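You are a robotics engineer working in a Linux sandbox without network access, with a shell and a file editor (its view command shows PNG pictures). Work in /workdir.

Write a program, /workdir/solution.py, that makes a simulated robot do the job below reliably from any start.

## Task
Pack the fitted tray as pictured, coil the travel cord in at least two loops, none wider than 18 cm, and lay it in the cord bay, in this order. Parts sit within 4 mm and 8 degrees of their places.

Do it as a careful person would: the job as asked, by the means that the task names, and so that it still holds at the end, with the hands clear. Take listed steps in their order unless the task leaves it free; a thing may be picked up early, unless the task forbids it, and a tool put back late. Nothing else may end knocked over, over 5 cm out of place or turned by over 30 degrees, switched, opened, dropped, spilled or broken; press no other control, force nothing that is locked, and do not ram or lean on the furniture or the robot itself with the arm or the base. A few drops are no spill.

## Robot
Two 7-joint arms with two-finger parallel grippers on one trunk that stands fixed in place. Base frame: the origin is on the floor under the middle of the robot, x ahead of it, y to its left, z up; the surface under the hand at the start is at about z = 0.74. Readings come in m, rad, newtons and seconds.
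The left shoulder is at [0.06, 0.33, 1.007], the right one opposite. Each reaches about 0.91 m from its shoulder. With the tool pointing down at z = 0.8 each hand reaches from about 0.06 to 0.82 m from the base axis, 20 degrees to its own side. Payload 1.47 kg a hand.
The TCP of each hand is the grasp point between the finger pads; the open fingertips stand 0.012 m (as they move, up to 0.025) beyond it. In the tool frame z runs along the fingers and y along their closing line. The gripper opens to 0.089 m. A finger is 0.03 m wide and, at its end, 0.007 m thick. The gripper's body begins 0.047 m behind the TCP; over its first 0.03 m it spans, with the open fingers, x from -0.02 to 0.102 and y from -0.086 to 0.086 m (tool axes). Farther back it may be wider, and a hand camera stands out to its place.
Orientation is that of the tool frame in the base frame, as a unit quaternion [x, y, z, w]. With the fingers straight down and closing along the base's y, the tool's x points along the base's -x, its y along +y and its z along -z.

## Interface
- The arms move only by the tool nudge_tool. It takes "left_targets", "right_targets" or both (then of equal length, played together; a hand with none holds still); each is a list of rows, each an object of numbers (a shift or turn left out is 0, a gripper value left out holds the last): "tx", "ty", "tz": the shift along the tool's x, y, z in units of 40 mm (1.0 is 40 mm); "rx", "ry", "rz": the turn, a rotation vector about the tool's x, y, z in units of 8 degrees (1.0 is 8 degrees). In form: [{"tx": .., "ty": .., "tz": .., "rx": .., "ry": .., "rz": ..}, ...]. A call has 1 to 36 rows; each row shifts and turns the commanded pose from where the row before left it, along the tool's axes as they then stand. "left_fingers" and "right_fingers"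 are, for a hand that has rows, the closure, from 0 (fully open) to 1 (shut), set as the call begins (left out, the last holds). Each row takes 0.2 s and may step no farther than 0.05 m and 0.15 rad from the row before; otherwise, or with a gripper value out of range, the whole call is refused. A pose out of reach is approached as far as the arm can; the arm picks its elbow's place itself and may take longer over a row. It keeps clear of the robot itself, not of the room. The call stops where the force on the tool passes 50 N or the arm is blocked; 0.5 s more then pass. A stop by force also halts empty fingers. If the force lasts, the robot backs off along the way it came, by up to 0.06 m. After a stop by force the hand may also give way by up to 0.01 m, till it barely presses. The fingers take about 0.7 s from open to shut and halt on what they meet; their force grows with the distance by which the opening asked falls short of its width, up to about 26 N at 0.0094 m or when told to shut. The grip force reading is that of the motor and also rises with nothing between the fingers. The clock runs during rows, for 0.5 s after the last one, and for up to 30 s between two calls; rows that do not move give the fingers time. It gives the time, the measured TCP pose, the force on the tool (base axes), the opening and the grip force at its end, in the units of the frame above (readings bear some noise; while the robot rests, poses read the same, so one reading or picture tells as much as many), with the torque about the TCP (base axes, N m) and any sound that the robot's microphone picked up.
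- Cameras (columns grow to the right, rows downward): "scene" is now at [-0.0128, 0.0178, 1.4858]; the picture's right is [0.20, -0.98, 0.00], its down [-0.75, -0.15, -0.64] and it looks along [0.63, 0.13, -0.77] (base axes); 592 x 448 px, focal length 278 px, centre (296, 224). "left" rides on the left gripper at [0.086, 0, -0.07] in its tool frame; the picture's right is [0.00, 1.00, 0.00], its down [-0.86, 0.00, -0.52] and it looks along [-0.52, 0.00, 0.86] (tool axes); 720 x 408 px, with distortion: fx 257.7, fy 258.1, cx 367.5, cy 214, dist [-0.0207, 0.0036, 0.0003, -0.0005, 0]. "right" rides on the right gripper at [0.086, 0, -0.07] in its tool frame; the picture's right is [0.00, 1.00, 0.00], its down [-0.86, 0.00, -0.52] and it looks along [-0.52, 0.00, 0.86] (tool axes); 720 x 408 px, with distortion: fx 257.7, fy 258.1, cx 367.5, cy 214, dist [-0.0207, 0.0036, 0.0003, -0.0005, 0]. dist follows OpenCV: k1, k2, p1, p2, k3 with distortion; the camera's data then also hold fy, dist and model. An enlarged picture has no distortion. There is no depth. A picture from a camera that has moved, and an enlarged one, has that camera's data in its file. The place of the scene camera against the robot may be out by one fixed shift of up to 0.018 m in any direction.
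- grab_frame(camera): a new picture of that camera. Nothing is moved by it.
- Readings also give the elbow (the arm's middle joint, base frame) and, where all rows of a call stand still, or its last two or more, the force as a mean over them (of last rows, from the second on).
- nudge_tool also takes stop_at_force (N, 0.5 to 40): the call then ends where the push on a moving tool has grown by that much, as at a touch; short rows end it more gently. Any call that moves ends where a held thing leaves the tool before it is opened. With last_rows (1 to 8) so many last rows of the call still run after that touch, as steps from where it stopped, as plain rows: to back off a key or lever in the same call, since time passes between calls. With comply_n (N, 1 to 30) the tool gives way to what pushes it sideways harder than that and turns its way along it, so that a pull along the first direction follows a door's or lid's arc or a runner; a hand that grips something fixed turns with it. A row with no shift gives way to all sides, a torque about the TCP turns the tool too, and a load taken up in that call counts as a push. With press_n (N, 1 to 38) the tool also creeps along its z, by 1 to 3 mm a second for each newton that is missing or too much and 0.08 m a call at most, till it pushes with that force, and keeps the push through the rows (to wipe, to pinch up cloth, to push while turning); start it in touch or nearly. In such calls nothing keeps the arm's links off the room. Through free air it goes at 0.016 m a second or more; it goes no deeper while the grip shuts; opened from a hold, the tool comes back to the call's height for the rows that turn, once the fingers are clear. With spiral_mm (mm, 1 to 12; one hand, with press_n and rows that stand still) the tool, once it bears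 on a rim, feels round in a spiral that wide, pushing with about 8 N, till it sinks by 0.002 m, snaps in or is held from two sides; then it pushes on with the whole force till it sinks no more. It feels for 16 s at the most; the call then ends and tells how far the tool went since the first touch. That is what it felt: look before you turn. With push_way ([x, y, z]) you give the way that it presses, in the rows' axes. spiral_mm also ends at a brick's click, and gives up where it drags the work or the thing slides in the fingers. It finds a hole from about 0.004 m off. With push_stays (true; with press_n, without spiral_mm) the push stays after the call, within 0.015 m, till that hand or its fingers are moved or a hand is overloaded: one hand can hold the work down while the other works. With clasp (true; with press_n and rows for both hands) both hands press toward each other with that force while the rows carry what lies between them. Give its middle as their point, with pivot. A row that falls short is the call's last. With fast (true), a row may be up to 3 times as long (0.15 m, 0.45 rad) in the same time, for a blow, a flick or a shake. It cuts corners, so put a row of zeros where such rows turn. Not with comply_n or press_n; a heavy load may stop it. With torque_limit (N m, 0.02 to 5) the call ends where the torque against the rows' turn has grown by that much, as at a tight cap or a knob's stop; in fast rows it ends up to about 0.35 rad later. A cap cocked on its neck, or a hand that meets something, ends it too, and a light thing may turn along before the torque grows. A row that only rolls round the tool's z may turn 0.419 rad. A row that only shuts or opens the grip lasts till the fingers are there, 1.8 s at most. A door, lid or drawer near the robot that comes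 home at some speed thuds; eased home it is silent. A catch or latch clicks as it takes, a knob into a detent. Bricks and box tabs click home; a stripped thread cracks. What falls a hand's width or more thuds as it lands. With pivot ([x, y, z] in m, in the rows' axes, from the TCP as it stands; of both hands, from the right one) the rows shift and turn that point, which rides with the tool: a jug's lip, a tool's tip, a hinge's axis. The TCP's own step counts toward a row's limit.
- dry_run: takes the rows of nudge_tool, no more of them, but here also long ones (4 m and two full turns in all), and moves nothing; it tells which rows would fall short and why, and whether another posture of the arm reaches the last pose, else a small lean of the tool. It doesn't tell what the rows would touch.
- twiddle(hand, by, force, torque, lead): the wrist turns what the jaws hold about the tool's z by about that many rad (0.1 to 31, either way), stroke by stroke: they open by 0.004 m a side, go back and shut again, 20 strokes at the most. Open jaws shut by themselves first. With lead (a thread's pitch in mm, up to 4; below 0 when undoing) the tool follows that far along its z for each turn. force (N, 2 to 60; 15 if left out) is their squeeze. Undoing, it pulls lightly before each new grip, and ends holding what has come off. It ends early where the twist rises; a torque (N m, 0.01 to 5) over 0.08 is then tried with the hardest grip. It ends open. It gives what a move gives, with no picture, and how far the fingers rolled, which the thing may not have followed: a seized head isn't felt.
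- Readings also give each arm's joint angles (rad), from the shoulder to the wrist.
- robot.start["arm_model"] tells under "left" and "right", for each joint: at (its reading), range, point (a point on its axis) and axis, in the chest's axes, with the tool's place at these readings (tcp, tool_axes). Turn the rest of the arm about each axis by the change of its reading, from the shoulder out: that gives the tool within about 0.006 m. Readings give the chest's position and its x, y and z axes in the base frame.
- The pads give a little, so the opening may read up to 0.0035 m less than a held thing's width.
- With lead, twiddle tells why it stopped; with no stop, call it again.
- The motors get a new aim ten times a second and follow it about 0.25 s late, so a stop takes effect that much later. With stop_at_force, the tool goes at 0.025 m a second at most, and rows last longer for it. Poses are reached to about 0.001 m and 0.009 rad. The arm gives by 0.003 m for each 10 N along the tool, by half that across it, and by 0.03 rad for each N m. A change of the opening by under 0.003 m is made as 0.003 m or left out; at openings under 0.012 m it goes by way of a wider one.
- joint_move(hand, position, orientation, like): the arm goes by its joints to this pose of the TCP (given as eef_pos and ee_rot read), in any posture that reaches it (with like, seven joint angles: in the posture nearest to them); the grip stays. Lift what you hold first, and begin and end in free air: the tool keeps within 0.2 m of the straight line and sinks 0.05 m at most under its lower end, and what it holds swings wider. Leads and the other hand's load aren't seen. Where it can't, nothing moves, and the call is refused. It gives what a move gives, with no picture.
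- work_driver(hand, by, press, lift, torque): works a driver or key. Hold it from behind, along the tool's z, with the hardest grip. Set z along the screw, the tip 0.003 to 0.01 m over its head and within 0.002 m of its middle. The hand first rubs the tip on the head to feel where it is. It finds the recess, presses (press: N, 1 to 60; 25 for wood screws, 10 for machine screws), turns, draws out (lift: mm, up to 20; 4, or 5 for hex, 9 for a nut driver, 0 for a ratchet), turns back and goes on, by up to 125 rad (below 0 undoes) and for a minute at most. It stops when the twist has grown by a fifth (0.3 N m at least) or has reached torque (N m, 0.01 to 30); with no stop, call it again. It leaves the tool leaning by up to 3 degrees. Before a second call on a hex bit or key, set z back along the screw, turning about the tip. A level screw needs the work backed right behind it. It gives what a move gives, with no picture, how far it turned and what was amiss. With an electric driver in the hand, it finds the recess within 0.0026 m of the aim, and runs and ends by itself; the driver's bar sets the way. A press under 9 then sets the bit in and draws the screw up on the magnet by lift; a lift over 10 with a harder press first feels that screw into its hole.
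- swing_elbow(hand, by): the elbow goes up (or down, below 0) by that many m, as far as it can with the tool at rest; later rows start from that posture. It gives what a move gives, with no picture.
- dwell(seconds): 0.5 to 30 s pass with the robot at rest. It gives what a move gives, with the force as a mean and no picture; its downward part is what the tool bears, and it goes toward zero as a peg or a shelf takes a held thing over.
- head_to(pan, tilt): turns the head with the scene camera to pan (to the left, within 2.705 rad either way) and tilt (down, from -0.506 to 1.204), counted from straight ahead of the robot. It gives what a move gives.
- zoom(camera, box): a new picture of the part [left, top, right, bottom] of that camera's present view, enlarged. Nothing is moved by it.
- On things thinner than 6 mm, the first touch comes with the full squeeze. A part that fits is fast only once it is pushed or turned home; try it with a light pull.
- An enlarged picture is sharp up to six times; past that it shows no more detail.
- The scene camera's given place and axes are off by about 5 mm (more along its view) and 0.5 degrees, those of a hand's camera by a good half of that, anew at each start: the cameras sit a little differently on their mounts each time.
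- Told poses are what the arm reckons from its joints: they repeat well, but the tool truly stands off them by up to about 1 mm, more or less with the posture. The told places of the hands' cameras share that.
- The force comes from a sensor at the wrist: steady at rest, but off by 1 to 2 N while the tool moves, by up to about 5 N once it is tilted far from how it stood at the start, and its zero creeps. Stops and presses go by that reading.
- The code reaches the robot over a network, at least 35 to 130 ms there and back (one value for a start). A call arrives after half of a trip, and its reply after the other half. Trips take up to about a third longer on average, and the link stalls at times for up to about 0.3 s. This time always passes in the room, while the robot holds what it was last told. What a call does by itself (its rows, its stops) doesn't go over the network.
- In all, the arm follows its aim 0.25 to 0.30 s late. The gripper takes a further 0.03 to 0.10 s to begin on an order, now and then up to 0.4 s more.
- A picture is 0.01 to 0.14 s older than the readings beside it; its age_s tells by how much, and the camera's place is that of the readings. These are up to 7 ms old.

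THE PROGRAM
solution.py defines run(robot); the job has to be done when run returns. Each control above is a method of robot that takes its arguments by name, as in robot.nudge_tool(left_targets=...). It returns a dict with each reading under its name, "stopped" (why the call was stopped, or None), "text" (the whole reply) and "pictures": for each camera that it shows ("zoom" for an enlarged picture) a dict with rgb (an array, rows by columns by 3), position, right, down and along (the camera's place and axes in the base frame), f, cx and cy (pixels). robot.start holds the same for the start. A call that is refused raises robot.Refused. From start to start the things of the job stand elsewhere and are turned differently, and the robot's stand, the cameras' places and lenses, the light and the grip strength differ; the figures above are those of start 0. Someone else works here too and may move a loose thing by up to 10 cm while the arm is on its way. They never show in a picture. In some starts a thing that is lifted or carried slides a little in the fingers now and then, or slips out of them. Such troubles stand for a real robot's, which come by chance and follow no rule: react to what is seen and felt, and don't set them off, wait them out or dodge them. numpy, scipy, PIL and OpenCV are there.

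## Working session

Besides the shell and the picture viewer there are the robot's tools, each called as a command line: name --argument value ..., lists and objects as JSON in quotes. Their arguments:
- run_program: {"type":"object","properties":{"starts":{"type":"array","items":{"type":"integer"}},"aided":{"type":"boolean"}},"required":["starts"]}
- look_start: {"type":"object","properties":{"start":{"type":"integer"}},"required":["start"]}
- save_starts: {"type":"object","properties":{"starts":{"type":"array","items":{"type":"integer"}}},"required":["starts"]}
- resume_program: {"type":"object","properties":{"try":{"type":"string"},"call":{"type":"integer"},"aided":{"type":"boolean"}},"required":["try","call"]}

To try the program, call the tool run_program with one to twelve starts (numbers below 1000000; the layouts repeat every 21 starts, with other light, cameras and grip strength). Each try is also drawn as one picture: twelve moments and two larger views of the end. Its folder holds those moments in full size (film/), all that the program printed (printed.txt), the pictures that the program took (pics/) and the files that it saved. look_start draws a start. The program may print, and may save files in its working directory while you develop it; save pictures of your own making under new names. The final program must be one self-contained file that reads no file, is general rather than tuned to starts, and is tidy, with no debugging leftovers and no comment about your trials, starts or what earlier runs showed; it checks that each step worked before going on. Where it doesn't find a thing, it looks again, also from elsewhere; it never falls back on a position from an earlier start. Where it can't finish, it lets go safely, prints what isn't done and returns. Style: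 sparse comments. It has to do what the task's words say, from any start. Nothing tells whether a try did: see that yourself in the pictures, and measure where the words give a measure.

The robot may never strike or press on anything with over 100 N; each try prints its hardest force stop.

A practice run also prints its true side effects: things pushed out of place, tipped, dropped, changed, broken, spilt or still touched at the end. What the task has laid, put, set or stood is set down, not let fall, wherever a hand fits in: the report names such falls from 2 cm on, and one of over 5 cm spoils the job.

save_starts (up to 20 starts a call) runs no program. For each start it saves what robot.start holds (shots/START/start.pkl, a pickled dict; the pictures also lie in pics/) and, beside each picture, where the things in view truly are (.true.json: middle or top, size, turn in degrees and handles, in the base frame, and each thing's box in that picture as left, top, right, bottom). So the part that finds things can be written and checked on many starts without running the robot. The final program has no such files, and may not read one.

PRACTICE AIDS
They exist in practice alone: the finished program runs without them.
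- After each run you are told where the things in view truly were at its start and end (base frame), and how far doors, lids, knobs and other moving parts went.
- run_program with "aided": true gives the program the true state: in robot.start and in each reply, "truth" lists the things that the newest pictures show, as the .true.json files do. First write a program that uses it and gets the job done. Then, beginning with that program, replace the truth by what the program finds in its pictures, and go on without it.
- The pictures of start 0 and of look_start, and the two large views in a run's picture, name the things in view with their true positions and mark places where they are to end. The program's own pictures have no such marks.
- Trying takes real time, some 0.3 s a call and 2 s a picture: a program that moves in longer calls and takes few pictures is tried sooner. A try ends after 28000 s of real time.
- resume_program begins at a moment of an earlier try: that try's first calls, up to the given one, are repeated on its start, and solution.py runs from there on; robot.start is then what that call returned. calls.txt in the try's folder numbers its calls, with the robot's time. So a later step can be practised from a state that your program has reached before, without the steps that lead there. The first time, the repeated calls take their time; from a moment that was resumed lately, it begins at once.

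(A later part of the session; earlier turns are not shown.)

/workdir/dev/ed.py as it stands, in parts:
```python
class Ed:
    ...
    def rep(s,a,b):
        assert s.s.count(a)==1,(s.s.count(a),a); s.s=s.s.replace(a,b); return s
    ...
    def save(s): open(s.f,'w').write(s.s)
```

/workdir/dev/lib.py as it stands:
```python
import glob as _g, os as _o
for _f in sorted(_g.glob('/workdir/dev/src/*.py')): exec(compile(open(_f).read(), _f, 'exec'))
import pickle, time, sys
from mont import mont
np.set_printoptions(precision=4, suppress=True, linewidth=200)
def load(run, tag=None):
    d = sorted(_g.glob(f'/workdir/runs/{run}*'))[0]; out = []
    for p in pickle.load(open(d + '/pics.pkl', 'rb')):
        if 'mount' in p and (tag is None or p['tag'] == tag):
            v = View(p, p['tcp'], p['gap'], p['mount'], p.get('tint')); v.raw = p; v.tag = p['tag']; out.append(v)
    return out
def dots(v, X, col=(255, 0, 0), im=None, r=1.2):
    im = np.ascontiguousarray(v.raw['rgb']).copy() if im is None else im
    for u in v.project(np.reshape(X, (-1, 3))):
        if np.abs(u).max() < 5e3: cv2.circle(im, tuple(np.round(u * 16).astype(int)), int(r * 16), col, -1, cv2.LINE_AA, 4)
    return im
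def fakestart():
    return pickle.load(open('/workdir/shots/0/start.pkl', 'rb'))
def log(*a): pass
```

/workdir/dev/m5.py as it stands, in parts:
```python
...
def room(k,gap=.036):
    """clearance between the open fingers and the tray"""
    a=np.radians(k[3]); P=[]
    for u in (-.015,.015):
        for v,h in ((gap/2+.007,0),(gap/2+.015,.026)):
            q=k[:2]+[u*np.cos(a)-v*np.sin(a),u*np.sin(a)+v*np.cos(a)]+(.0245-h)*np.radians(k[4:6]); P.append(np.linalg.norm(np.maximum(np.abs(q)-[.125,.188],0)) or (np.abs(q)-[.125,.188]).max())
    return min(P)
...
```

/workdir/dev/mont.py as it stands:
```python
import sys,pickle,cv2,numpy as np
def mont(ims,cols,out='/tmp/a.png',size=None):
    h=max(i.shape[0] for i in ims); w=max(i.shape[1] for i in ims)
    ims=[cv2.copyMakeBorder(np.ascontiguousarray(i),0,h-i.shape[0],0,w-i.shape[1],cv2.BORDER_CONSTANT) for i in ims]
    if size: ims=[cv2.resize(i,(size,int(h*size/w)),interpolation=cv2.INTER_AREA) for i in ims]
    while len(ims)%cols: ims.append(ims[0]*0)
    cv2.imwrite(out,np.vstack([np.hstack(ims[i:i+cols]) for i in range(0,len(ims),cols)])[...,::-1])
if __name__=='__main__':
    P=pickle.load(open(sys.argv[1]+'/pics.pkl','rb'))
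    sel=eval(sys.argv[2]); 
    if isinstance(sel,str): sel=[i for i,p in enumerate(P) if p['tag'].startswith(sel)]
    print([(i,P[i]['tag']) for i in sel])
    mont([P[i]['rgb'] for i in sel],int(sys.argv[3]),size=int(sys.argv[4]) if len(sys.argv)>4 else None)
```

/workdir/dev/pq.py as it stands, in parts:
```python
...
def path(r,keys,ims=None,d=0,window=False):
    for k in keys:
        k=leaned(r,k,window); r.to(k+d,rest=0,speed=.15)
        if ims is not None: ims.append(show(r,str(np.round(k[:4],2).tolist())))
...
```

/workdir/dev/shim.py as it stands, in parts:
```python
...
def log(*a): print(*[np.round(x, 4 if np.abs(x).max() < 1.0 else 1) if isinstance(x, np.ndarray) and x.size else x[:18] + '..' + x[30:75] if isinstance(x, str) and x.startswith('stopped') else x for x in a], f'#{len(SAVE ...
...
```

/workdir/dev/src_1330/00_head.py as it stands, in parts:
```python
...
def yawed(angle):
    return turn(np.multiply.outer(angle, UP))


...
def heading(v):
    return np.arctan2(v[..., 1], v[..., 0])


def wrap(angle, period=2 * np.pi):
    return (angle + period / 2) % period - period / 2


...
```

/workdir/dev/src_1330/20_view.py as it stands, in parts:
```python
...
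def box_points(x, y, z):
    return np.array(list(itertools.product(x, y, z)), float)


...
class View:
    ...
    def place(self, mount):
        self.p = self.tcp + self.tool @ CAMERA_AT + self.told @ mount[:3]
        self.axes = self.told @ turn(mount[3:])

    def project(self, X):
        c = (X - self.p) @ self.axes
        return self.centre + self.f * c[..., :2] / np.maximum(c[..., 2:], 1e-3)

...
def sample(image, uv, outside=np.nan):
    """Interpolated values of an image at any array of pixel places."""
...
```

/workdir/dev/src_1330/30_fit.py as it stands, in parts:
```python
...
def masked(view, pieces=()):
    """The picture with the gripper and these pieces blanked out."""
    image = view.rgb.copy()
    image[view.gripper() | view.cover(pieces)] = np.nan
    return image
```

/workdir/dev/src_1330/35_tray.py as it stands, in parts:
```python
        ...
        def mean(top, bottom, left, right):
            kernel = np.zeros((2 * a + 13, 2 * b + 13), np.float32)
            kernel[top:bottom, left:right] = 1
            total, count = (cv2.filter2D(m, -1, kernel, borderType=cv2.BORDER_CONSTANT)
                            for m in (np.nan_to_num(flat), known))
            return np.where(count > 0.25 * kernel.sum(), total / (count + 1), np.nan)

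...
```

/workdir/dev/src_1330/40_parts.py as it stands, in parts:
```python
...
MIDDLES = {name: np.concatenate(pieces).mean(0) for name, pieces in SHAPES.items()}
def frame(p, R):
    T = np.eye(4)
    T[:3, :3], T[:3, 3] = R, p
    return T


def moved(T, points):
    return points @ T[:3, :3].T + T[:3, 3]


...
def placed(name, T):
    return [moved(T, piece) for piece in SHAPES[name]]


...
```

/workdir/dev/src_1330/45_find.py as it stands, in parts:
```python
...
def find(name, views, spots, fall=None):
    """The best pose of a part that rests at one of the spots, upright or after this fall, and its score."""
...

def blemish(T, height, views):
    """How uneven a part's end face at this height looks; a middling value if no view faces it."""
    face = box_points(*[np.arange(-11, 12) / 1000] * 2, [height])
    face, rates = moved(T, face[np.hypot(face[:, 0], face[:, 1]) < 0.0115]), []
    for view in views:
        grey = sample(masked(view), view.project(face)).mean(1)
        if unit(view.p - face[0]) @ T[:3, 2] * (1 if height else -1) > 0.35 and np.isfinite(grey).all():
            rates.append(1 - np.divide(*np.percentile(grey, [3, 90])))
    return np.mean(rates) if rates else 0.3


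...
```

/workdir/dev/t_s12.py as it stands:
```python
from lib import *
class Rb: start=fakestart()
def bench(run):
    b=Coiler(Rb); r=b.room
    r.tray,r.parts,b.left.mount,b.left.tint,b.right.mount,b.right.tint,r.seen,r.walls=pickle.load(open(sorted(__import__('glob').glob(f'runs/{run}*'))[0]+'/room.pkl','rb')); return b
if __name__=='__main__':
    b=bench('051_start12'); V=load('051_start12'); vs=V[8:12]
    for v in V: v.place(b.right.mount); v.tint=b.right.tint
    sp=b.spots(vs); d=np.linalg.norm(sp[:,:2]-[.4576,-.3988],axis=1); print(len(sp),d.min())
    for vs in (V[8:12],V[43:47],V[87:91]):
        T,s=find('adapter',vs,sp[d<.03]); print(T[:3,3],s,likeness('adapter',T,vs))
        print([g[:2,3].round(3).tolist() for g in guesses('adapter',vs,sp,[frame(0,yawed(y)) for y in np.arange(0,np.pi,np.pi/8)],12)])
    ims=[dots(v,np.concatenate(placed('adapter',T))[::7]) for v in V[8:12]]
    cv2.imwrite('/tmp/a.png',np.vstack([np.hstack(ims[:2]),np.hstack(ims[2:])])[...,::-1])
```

```bash
cd /workdir; cat > dev/sum.sh <<'E'
for d in runs/$1_*; do echo "== ${d#runs/} $(awk '/PACKED/{f=1} f' $d/log.txt | grep -E '^trace' | tail -n +2 | sed -E 's/.*\] ([0-9.]+) ([0-9.]+) \[([0-9.]+) *\] \[([0-9.]+) *\] \[.*\] \[(.*)\] \[(.*)\].*/(f\3 t\4 a\6)/' | head -4 | cut -c1-40| tr '\n' ' ')"; awk '/PACKED/{f=1} f' $d/log.txt | grep -E '^(touch|pinch|lead |coiled|tuck|straddle|TROUBLE|strays)' | awk '{if($1=="pinch")printf "%s%d/%d ",($4>0?"~":""),$2*10000,$3; else if($1=="touch") printf "T%s ",substr($2,4); else if($1=="lead") printf "L "; else if($1=="straddle") printf "S(%s,%s) ",$2*1000,$3*1000;else if($1=="tuck") printf "TUCK "; else if($1=="strays") printf "s%s ",$2; else if($1=="TROUBLE") printf "%s ",$0; else printf "C[%s %s %s] ",$5,$6,$7}' | cut -c1-520; done
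E
sh dev/sum.sh 059; grep -n -E "nozzle" runs/059_start67/log.txt | cut -c1-200
```

```text
== 059_start20 (f0.6249 t0.0639 a86.7) 
TROUBLE the plug is nowhere to be seen 378 #121 T402 47/27 S(-36,12) T402 43/27 L s0 C[2.32 [0.1545 0.1438]] TUCK C[2.29 [0.1446 0.1543]] 
== 059_start45 (f0.6328 t0.0579 a86.7) 
T403 64/9 ~64/9 ~64/8 72/4 ~72/4 ~72/4 47/20 S(-43,12) T405 80/14 76/20 84/21 84/21 84/20 80/20 84/21 84/21 84/18 84/20 84/20 84/15 84/21 L s0 C[2.28 [0.1572 0.1619]] TUCK C[2.25 [0.1454 0.1505]] TUCK C[2.25 [0.156 0.1684]] TUCK C[2.28 [0.1561 0.1746]] TUCK C[2.28 [0.1561 0.18] 
== 059_start54 (f0.6249 t0.0659 a86.7) 
T405 60/11 ~60/11 ~60/12 45/26 S(-38,12) T406 45/26 L s0 C[2.29 [0.1584 0.1432]] 
== 059_start55 (f0.6249 t0.0639 a81.5) 
T406 47/28 S(-41,12) T404 47/8 ~47/8 ~47/7 47/25 L s0 C[2.25 [0.153 0.1595]] TUCK C[2.31 [0.1523 0.159] 
== 059_start61 (f0.6269 t0.0639 a81.5) 
T406 47/22 S(-39,12) T406 44/21 L s0 C[2.22 [0.1446 0.1552]] TUCK C[2.28 [0.1476 0.1544]] 
== 059_start63 (f0.6249 t0.0679 a86.7) 
T408 64/10 ~64/10 ~64/10 72/4 ~72/3 ~72/4 47/21 S(-53,12) T411 84/21 84/15 68/22 ~68/22 ~68/21 84/10 76/21 68/17 ~68/17 ~68/17 76/21 84/10 72/13 ~72/13 ~72/13 72/21 ~72/21 ~72/22 76/21 68/12 ~68/12 ~68/12 76/22 L s0 C[2.26 [0.1737 0.167] TUCK C[1.99 [0.2226 0.1953]] C[1.8 [0.1558 0.2238]] 
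== 059_start64 (f0.6269 t0.0639 a81.5) 
T405 44/27 S(-36,12) T408 64/2 ~64/2 ~64/2 44/27 L s0 C[2.26 [0.1577 0.142] 
== 059_start65 (f0.6309 t0.0599 a85.2) 
T403 47/28 S(-36,12) T4 44/28 L s0 C[2.28 [0.162 0.1401]] 
== 059_start66 (f0.6289 t0.0639 a83.7) 
T39 47/27 S(-36,12) T389 44/28 L s0 C[2.32 [0.1469 0.1536]] TUCK C[2.33 [0.1468 0.1542]] 
== 059_start67 (f0.6309 t0.0559 a85.2) 
T408 59/12 ~59/12 ~59/12 69/5 ~69/5 ~69/5 50/16 ~50/17 S(-38,12) T411 43/28 L s0 C[2.28 [0.1552 0.1465]] 
== 059_start68 (f0.6269 t0.0619 a86.7) 
T402 47/27 S(-38,12) T401 43/27 L s0 C[2.29 [0.1487 0.1579]] 
== 059_start69 (f0.6309 t0.0639 a86.7) 
T404 52/4 ~52/5 ~52/4 47/18 S(-39,12) T402 44/27 L s0 C[2.29 [0.1485 0.1482]] 
3:search nozzle [ 0.5689 -0.3851  0.74  ] [0. 0. 1.] [0.65 0.12] #12
10:confirm nozzle [-0.0518 -0.0946  0.    ] -0.4 0.72 0.94 #16
26:confirm nozzle [-0.009   0.1391  0.    ] 0.0 0.72 0.93 #25
31:seated? nozzle [-196.5 -595.6   -5. ] 59.5 #25
32:plan nozzle right 0.21 tilt 1 spin -30 [ 0.6364 -0.0375  0.745 ] 65 #25
33:confirm nozzle [-1.1 -0.3  0. ] 0.2 0.93 0.99 #26
34:gripped nozzle right 0.0551 0.056 [-0.3588  0.2201  0.226 ] 27.5 #26
40:confirm nozzle [0.9289 0.0153 0.    ] -0.8 0.6 0.98 #30
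41:seated? nozzle [-128.5 -249.6    0. ] 29.1 #30
42:plan nozzle left 0.31 tilt 18 spin -29 [0.7658 0.212  0.745 ] 86 #30
43:confirm nozzle [-0.5 -1.7  0. ] 1.0 0.76 0.92 #31
44:gripped nozzle left 0.0554 0.056 [0.1269 0.0784 0.6467] 27.8 #31
50:confirm nozzle [-1.5 -0.1  0. ] -2.0 0.63 0.82 #35
51:seated? nozzle [-1.2  0.6  0. ] -2.1 #35
225:confirm nozzle [3.5 0.1 0. ] 4.3 0.63 0.67 #153
226:seated? nozzle [ 0.9 -2.   0. ] 2.0 #153
```

```bash
cd /workdir && python3 - <<'E'
import sys; sys.path.insert(0,'/workdir/dev')
from lib import *
ims=[]
for run in ('059_start45','059_start63'):
    w=load(run,'w'); z=load(run,'z0'); z1=load(run,'z1'); z4=load(run,'z4') or z1
    for v in (w[1],w[4],w[5],w[7],w[-1],z[0],z1[0],z4[-4]):
        im=np.ascontiguousarray(v.raw['rgb']); H,W=im.shape[:2]; im=im[:,int(W*.15):int(W*.85)]; ims.append((255*(im/255)**.75).astype(np.uint8))
mont(ims,4,size=450)
E
cp /tmp/a.png /tmp/b.png; sed -n 44,52p runs/059_start67/log.txt | cut -c1-200; sed -n 220,228p runs/059_start67/log.txt | cut -c1-200; cat > dev/t_nz.py <<'E'
import sys; sys.path.insert(0,'/workdir/dev')
from lib import *
from t_s12 import bench
b=bench('059_start67'); V=load('059_start67'); T=b.room.parts['nozzle']; print(T, b.room.tray); ims=[]
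for i in (33,34,148,149,150,151,152):
    v=V[i]; u=v.project(moved(T,MIDDLES['nozzle'])).astype(int); im=dots(v,np.concatenate(placed('nozzle',T))[-40:],r=.7)
    im=np.pad(im,((200,200),(200,200),(0,0))); u=np.clip(u,-100,[800,500]); ims.append(cv2.resize(im[u[1]+110:u[1]+290,u[0]+110:u[0]+290],None,fx=2.5,fy=2.5))
mont(ims,4,size=400)
E
python3 dev/t_nz.py
```

```text
gripped nozzle left 0.0554 0.056 [0.1269 0.0784 0.6467] 27.8 #31
in hand [ 0.1136  0.4178 -0.053 ] -0.2 0.7 #32
carried lift 0.035 0.0548 [-0.3  0.   0.1] #32
in hand [-1.8 -0.2  0.6] -0.5 0.55 #33
down 1 [-0.0045  0.3134 -0.7989] [-0.4 -0.5  1.1] #33
refit tray [-0.1 -0.8  1.4] 0.74 #35
confirm nozzle [-1.5 -0.1  0. ] -2.0 0.63 0.82 #35
seated? nozzle [-1.2  0.6  0. ] -2.1 #35
confirm adapter [-0.0437  0.1347  0.    ] 0.2 0.99 0.81 #39
refit tray [-0.4  1.5 -0.9] 0.92 #148
coiled? 0.86 0.51 turns 2.28 [0.1552 0.1465] z 0.753 0.762 [-0.0392 -0.1664  0.7515] out 0.0 0 #148
refit tray [ 0.6008 -0.0867 -0.112 ] 0.71 #153
confirm diffuser [2.2 2.7 0. ] 0.0 0.74 0.68 #153
seated? diffuser [ 0.5754 -0.5933 -0.    ] 0.0 #153
confirm nozzle [3.5 0.1 0. ] 4.3 0.63 0.67 #153
seated? nozzle [ 0.9 -2.   0. ] 2.0 #153
confirm adapter [1.4 0.9 0. ] -0.0 0.63 0.92 #153
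seated? adapter [ 0.2461  0.2881 -0.    ] -0.5 #153
[[-0.0403 -0.9992  0.      0.7678]
 [ 0.9992 -0.0403  0.      0.212 ]
 [ 0.      0.      1.      0.745 ]
 [ 0.      0.      0.      1.    ]] [0.6776 0.0635 0.0051]
```

View /tmp/b.png

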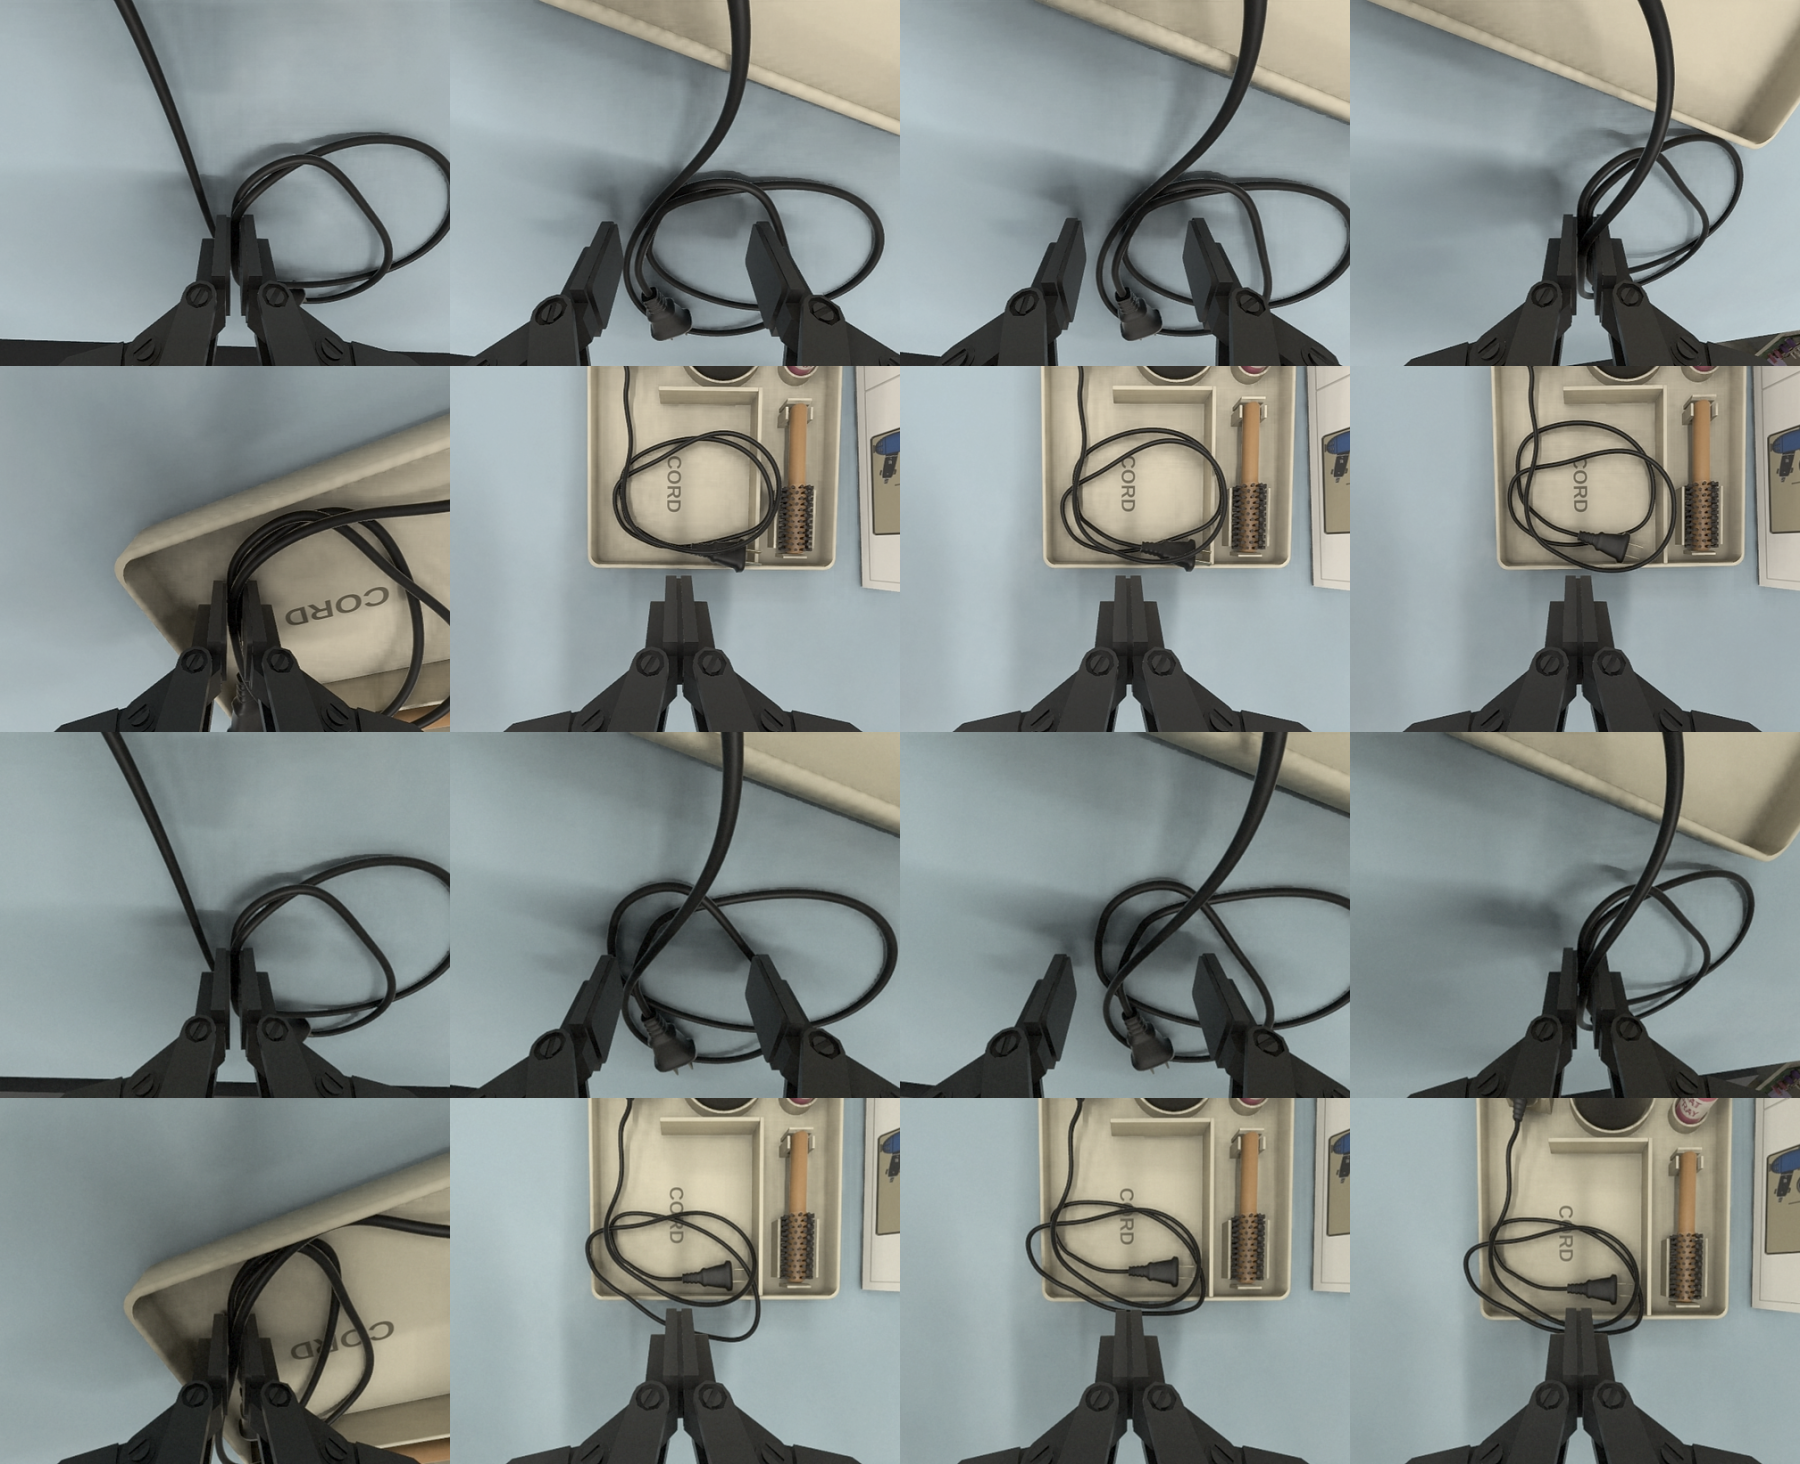

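View /tmp/a.png

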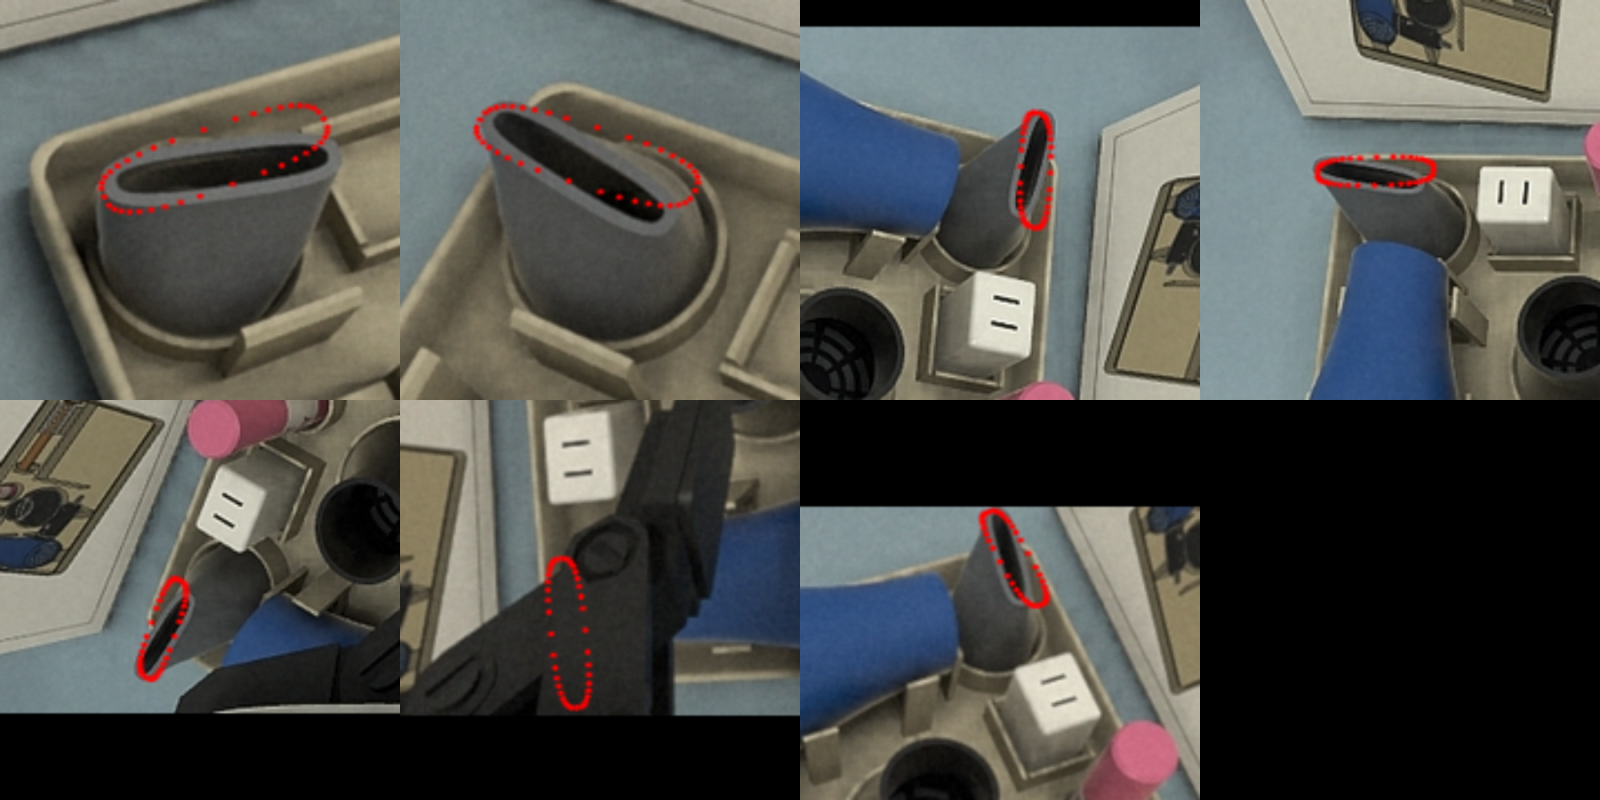

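```bash
cd /workdir && sed -n 23,45p dev/shim.py; grep -A1 "^confirm nozzle" runs/057_start48/log.txt | cut -c1-200; grep -n "def masked" -A5 dev/src/*.py; cat dev/src/30_fit.py | head -50; sed -n 56,109p dev/src/40_parts.py
```

```text
def truth(b, name):
    t = b.link.reading.get('truth') or []; t = t['things'] if isinstance(t, dict) else t
    return next((x for x in t if x['name'] == TN[name]), None)
def spy(b):
    cf = b.confirm
    def confirm(name, views, *a):
        out = cf(name, views, *a); t = truth(b, name)
        if t and not out: log('TRUEAT', name, t['centre'], t['tilt'], t['yaw'])
        return out
    b.confirm = confirm
NCALL = [0]
_call = Link.call
def counted(self, control, **a): NCALL[0] += 1; return _call(self, control, **a)
Link.call = counted
confirm nozzle [ 0.0795 -0.1017  0.    ] -0.4 0.89 0.81 #16
confirm adapter [-0.0902  0.0659  0.    ] -0.5 0.99 0.88 #16
--
confirm nozzle [0.244  0.1113 0.    ] 0.5 0.89 0.81 #25
confirm adapter [-0.0312 -0.1137  0.    ] -0.1 0.99 0.9 #25
--
confirm nozzle [-0.3997 -0.4535  0.    ] 2.3 0.86 0.9 #26
gripped nozzle right 0.0499 0.056 [-0.8292 -0.3987  0.117 ] 25.8 #26
--
confirm nozzle [0.2615 0.1168 0.    ] 0.4 0.6 0.94 #30
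seated? nozzle [-128.9 -248.2    0. ] -29.6 #30
--
confirm nozzle [-0.1217 -0.3364  0.    ] -0.2 0.65 0.94 #31
gripped nozzle left 0.0557 0.056 [0.0456 0.3819 0.2902] 25.2 #31
--
confirm nozzle [ 0.8357 -0.3666  0.    ] -0.7 0.64 0.96 #35
seated? nozzle [ 0.9943 -0.0782 -0.    ] -0.7 #35
--
confirm nozzle [ 0.4 -2.1  0. ] 2.3 0.69 0.63 #120
seated? nozzle [ 1.6 -1.4 -0. ] 1.7 #120
dev/src/30_fit.py:37:def masked(view, pieces=()):
dev/src/30_fit.py-38-    """The picture with the gripper and these pieces blanked out."""
dev/src/30_fit.py-39-    image = view.rgb.copy()
dev/src/30_fit.py-40-    image[view.gripper() | view.cover(pieces)] = np.nan
dev/src/30_fit.py-41-    return image
dev/src/30_fit.py-42-
# ---------------------------------------------------------------- fitting models to edges

def find_edges(image, uv, normals, reach, falling=False):
    """Distance along each normal to the nearest clear edge (bright to dark if falling), else NaN."""
    steps = np.arange(-reach - 1, reach + 1.1, 0.5)
    profile = sample(image, uv[:, None] + steps[:, None] * normals[:, None])
    slope = profile[:, :-2] - profile[:, 2:]
    slope = slope if falling else np.linalg.norm(slope, axis=2) / 1.7
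    hidden, slope = np.isnan(slope).any(1), np.nan_to_num(slope)
    peaks = np.where((slope[:, 1:-1] >= slope[:, :-2]) & (slope[:, 1:-1] >= slope[:, 2:]), slope[:, 1:-1], 0)
    i = (np.sqrt(peaks.clip(0)) * np.exp(-0.5 * (steps[2:-2] / reach) ** 2)).argmax(1)
    a, b, c = (slope[np.arange(len(uv)), i + k] for k in range(3))
    offset = steps[i + 2] + 0.25 * np.clip((a - c) / (a - 2 * b + c - 1e-9), -1, 1)
    return np.where((peaks[np.arange(len(uv)), i] > 2) & ~hidden, offset, np.nan)


def settle(guess, spread, gather, reaches):
    """Robust fit; gather(x, reach) finds edges and gives their distances as a function of x.

    Gives the parameters and the share of the visible edge points that agree with them."""
    guess, spread = np.array(guess, float), np.array(spread, float)
    x, error = guess, np.zeros(0)
    for reach in reaches:
        distances = gather(x, reach)
        error = distances(x)
        J = np.array([distances(x + 1e-5 * e) - error for e in np.eye(len(x))]).T / 1e-5
        found, step = ~np.isnan(error), np.zeros(len(x))
        J, r = J[found], error[found]
        for scale in np.geomspace(reach, max(0.5, reach / 6), 6):
            w = 0.3 / (1 + ((r + J @ step) / scale) ** 2) / max(1, reach / 3) ** 2
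            step = -np.linalg.solve((J.T * w) @ J + np.diag(spread ** -2), J.T @ (w * r) + (x - guess) / spread ** 2)
        x = x + step
        error[found] += J @ step
    return x, (np.abs(error) < 1.2).sum() / max(len(error), 30)


def masked(view, pieces=()):
    """The picture with the gripper and these pieces blanked out."""
    image = view.rgb.copy()
    image[view.gripper() | view.cover(pieces)] = np.nan
    return image


def outline(view, pieces, step):
    """Points that make up the silhouette of the pieces, and its outward normals in the picture."""
    hulls = []
    for piece in pieces:
        uv = view.project(piece)
        ring = cv2.convexHull(uv.astype(np.float32), returnPoints=False)[:, 0]
        ring = np.r_[ring, ring[0]]
        sides = np.diff(uv[ring], axis=0)
        normals = unit(sides)[:, ::-1] * [1, -1]
        hulls.append((piece[ring], np.r_[0, np.linalg.norm(sides, axis=1).cumsum()], normals,
                      (uv[ring[1:]] * normals).sum(1)))
    points, ways = [], []
    for corners, length, normals, _ in hulls:
        s = np.arange(step / 2, length[-1], max(step, length[-1] / 400))
        points.append(np.array([np.interp(s, length, c) for c in corners.T]).T)
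        ways.append(normals[np.searchsorted(length, s) - 1])
    points, ways = np.concatenate(points), np.concatenate(ways)
    beyond = view.project(points) + 0.6 * ways
    free = np.all([(beyond @ normals.T - level).max(1) > 0 for _, _, normals, level in hulls], 0)
    return points[free], ways[free]


def fit_shape(name, T, views, spread, reaches, about=None, hidden=(), above=0):
    """The pose near T at which the shape's silhouette meets the edges, and the share that does.

    spread: how far it may shift (m) and turn (rad) along the axes of the frame about; reaches in mm."""
    about = frame(T[:3, 3], np.eye(3)) if about is None else about
    free = np.flatnonzero(spread)
    images = [masked(view, hidden) for view in views]
    inside = np.linalg.solve(about, T)

    def pose(x):
        change = np.zeros(6)
        change[free] = x
        return about @ frame(change[:3], turn(change[3:])) @ inside

    def gather(x, reach):
        marks, now = [], pose(x)
        for view, image in zip(views, images):
            scale = view.scale(now[:3, 3]) / 1000
            points, normals = outline(view, placed(name, now), max(2.5, 2 * scale))
            seen = np.isfinite(sample(image, view.project(points))[:, 0]) & (points[:, 2] > above)
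            if seen.sum() > 5:
                uv, normals = view.project(points[seen]), normals[seen]
                offsets = find_edges(image, uv, normals, max(1.5, reach * scale))
                marks.append((view, moved(np.linalg.inv(now), points[seen]), uv + offsets[:, None] * normals,
                              normals / max(scale, 0.7)))
        return lambda y: np.concatenate([np.zeros(0)] + [
            ((view.project(moved(pose(y), points)) - uv) * normals).sum(1) for view, points, uv, normals in marks])

    x, share = settle(np.zeros(len(free)), np.array(spread)[free], gather, reaches)
    return pose(x), share
```

```bash
cd /workdir && cat > /tmp/e5.py <<'E'
import sys; sys.path.insert(0,'/workdir/dev')
from ed import Ed
e=Ed('45_find.py')
e.rep('''def blemish(''','''def by_slot(T, views):
    """The pose of the standing nozzle, turned so that it suits the dark slot of its mouth."""
    twists, shifts = np.radians(np.arange(-20, 20.1, 0.5)), box_points(*[np.arange(-5, 6) / 1000] * 2, [0.054])
    x = np.linspace(-0.019, 0.019, 14)
    lines = [np.c_[x, side * width * np.sqrt(1 - (x / 0.03) ** 2), 0 * x] for width in (0.003, 0.0064) for side in (-1, 1)]
    points = moved(T, (np.concatenate(lines) @ yawed(-twists))[:, None] + shifts[:, None])
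    contrast = np.zeros(len(twists))
    for view in views:
        shade = sample(np.log(masked(view).mean(2) + 6), view.project(points)).reshape(*points.shape[:2], 2, -1)
        if np.isfinite(shade).mean() > 0.9:
            slot, rim = np.moveaxis(np.minimum(shade, np.nanmedian(shade)), 2, 0)
            contrast += np.nanmax((rim - slot).mean(2), 1, initial=0)
    return T @ frame(0, yawed(twists[contrast.argmax()])) if contrast.max() > 0.15 else T


def blemish(''')
e.save()
E
python3 /tmp/e5.py; cat > dev/t_nz2.py <<'E'
import sys; sys.path.insert(0,'/workdir/dev')
from lib import *
from t_s12 import bench
import re
tr={45:(-115,-86),54:(-122,-90),55:(-118,-87),20:(-1,90),61:(-78,-91),63:(129,90),64:(81,89),65:(-99,-89),66:(-115,-90),67:(-30,-100),68:(-92,-90),69:(-130,-91)}
err=lambda T,y: round(float(wrap(np.degrees(heading(T[:3,0]))-y,180)),1)
for s,(y0,y1) in tr.items():
    run=f'059_start{s}'; b=bench(run); V=load(run); L=[l for l in open(f'runs/{run}/log.txt') if 'nozzle' in l]
    for v in V[8:12]: v.place(b.right.mount); v.tint=b.right.tint
    p=np.array(L[0].split('[')[1].split(']')[0].split(),float)
    out=[]
    T,_=find('nozzle',V[8:12],p+box_points(*[np.arange(-2,3)*.004]*2,[0])); t=time.time(); out+=['start',err(T,y0),err(by_slot(T,V[8:12]),y0),round(time.time()-t,2)]
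    g=[i for i,l in enumerate(L) if l.startswith('gripped')][0]; k=int(L[g-1].split('#')[1]); out+=['pick',err(by_slot(T,V[k-1:k]),y0)]
    C=[int(l.split('#')[1]) for l in L if l.startswith('seated')]; T=b.room.parts['nozzle']
    for k in C[-2:]:
        vs=V[k-2:k] if k<80 else V[k-5:k]
        out+=[k,err(T,y1),err(by_slot(T,vs),y1)]
    print(s,*out)
E
python3 dev/t_nz2.py
```

```text
45 start 0.4 -0.1 0.18 pick -0.1 25 -0.5 -0.5 30 -0.5 -1.0
54 start -1.0 1.0 0.15 pick -1.5 35 -1.6 -0.1 121 -1.6 -0.1
55 start 4.6 -1.4 0.13 pick 1.1 30 -0.6 1.4 119 -0.6 -0.1
20 start -0.3 -0.8 0.14 pick 0.2 35 3.6 0.1 166 3.6 -0.4
61 start -0.2 -0.2 0.11 pick 0.3 35 4.4 0.9 140 4.4 -0.1
63 start 0.6 0.6 0.11 pick 1.6 30 -0.9 -0.9 35 -0.9 -0.4
64 start -1.4 -0.9 0.12 pick 1.6 35 3.9 0.9 111 3.9 0.4
65 start -1.0 -1.5 0.12 pick -0.0 30 -2.2 -0.2 112 -2.2 -0.7
66 start -2.8 -0.3 0.12 pick 0.7 35 -0.4 0.1 128 -0.4 0.1
67 start -0.6 -0.1 0.13 pick -0.6 35 12.3 0.8 153 12.3 0.3
68 start -1.4 0.1 0.14 pick 0.1 35 1.0 -1.0 121 1.0 -1.0
69 start -1.4 0.1 0.13 pick 0.6 35 2.7 1.2 126 2.7 -0.3
```

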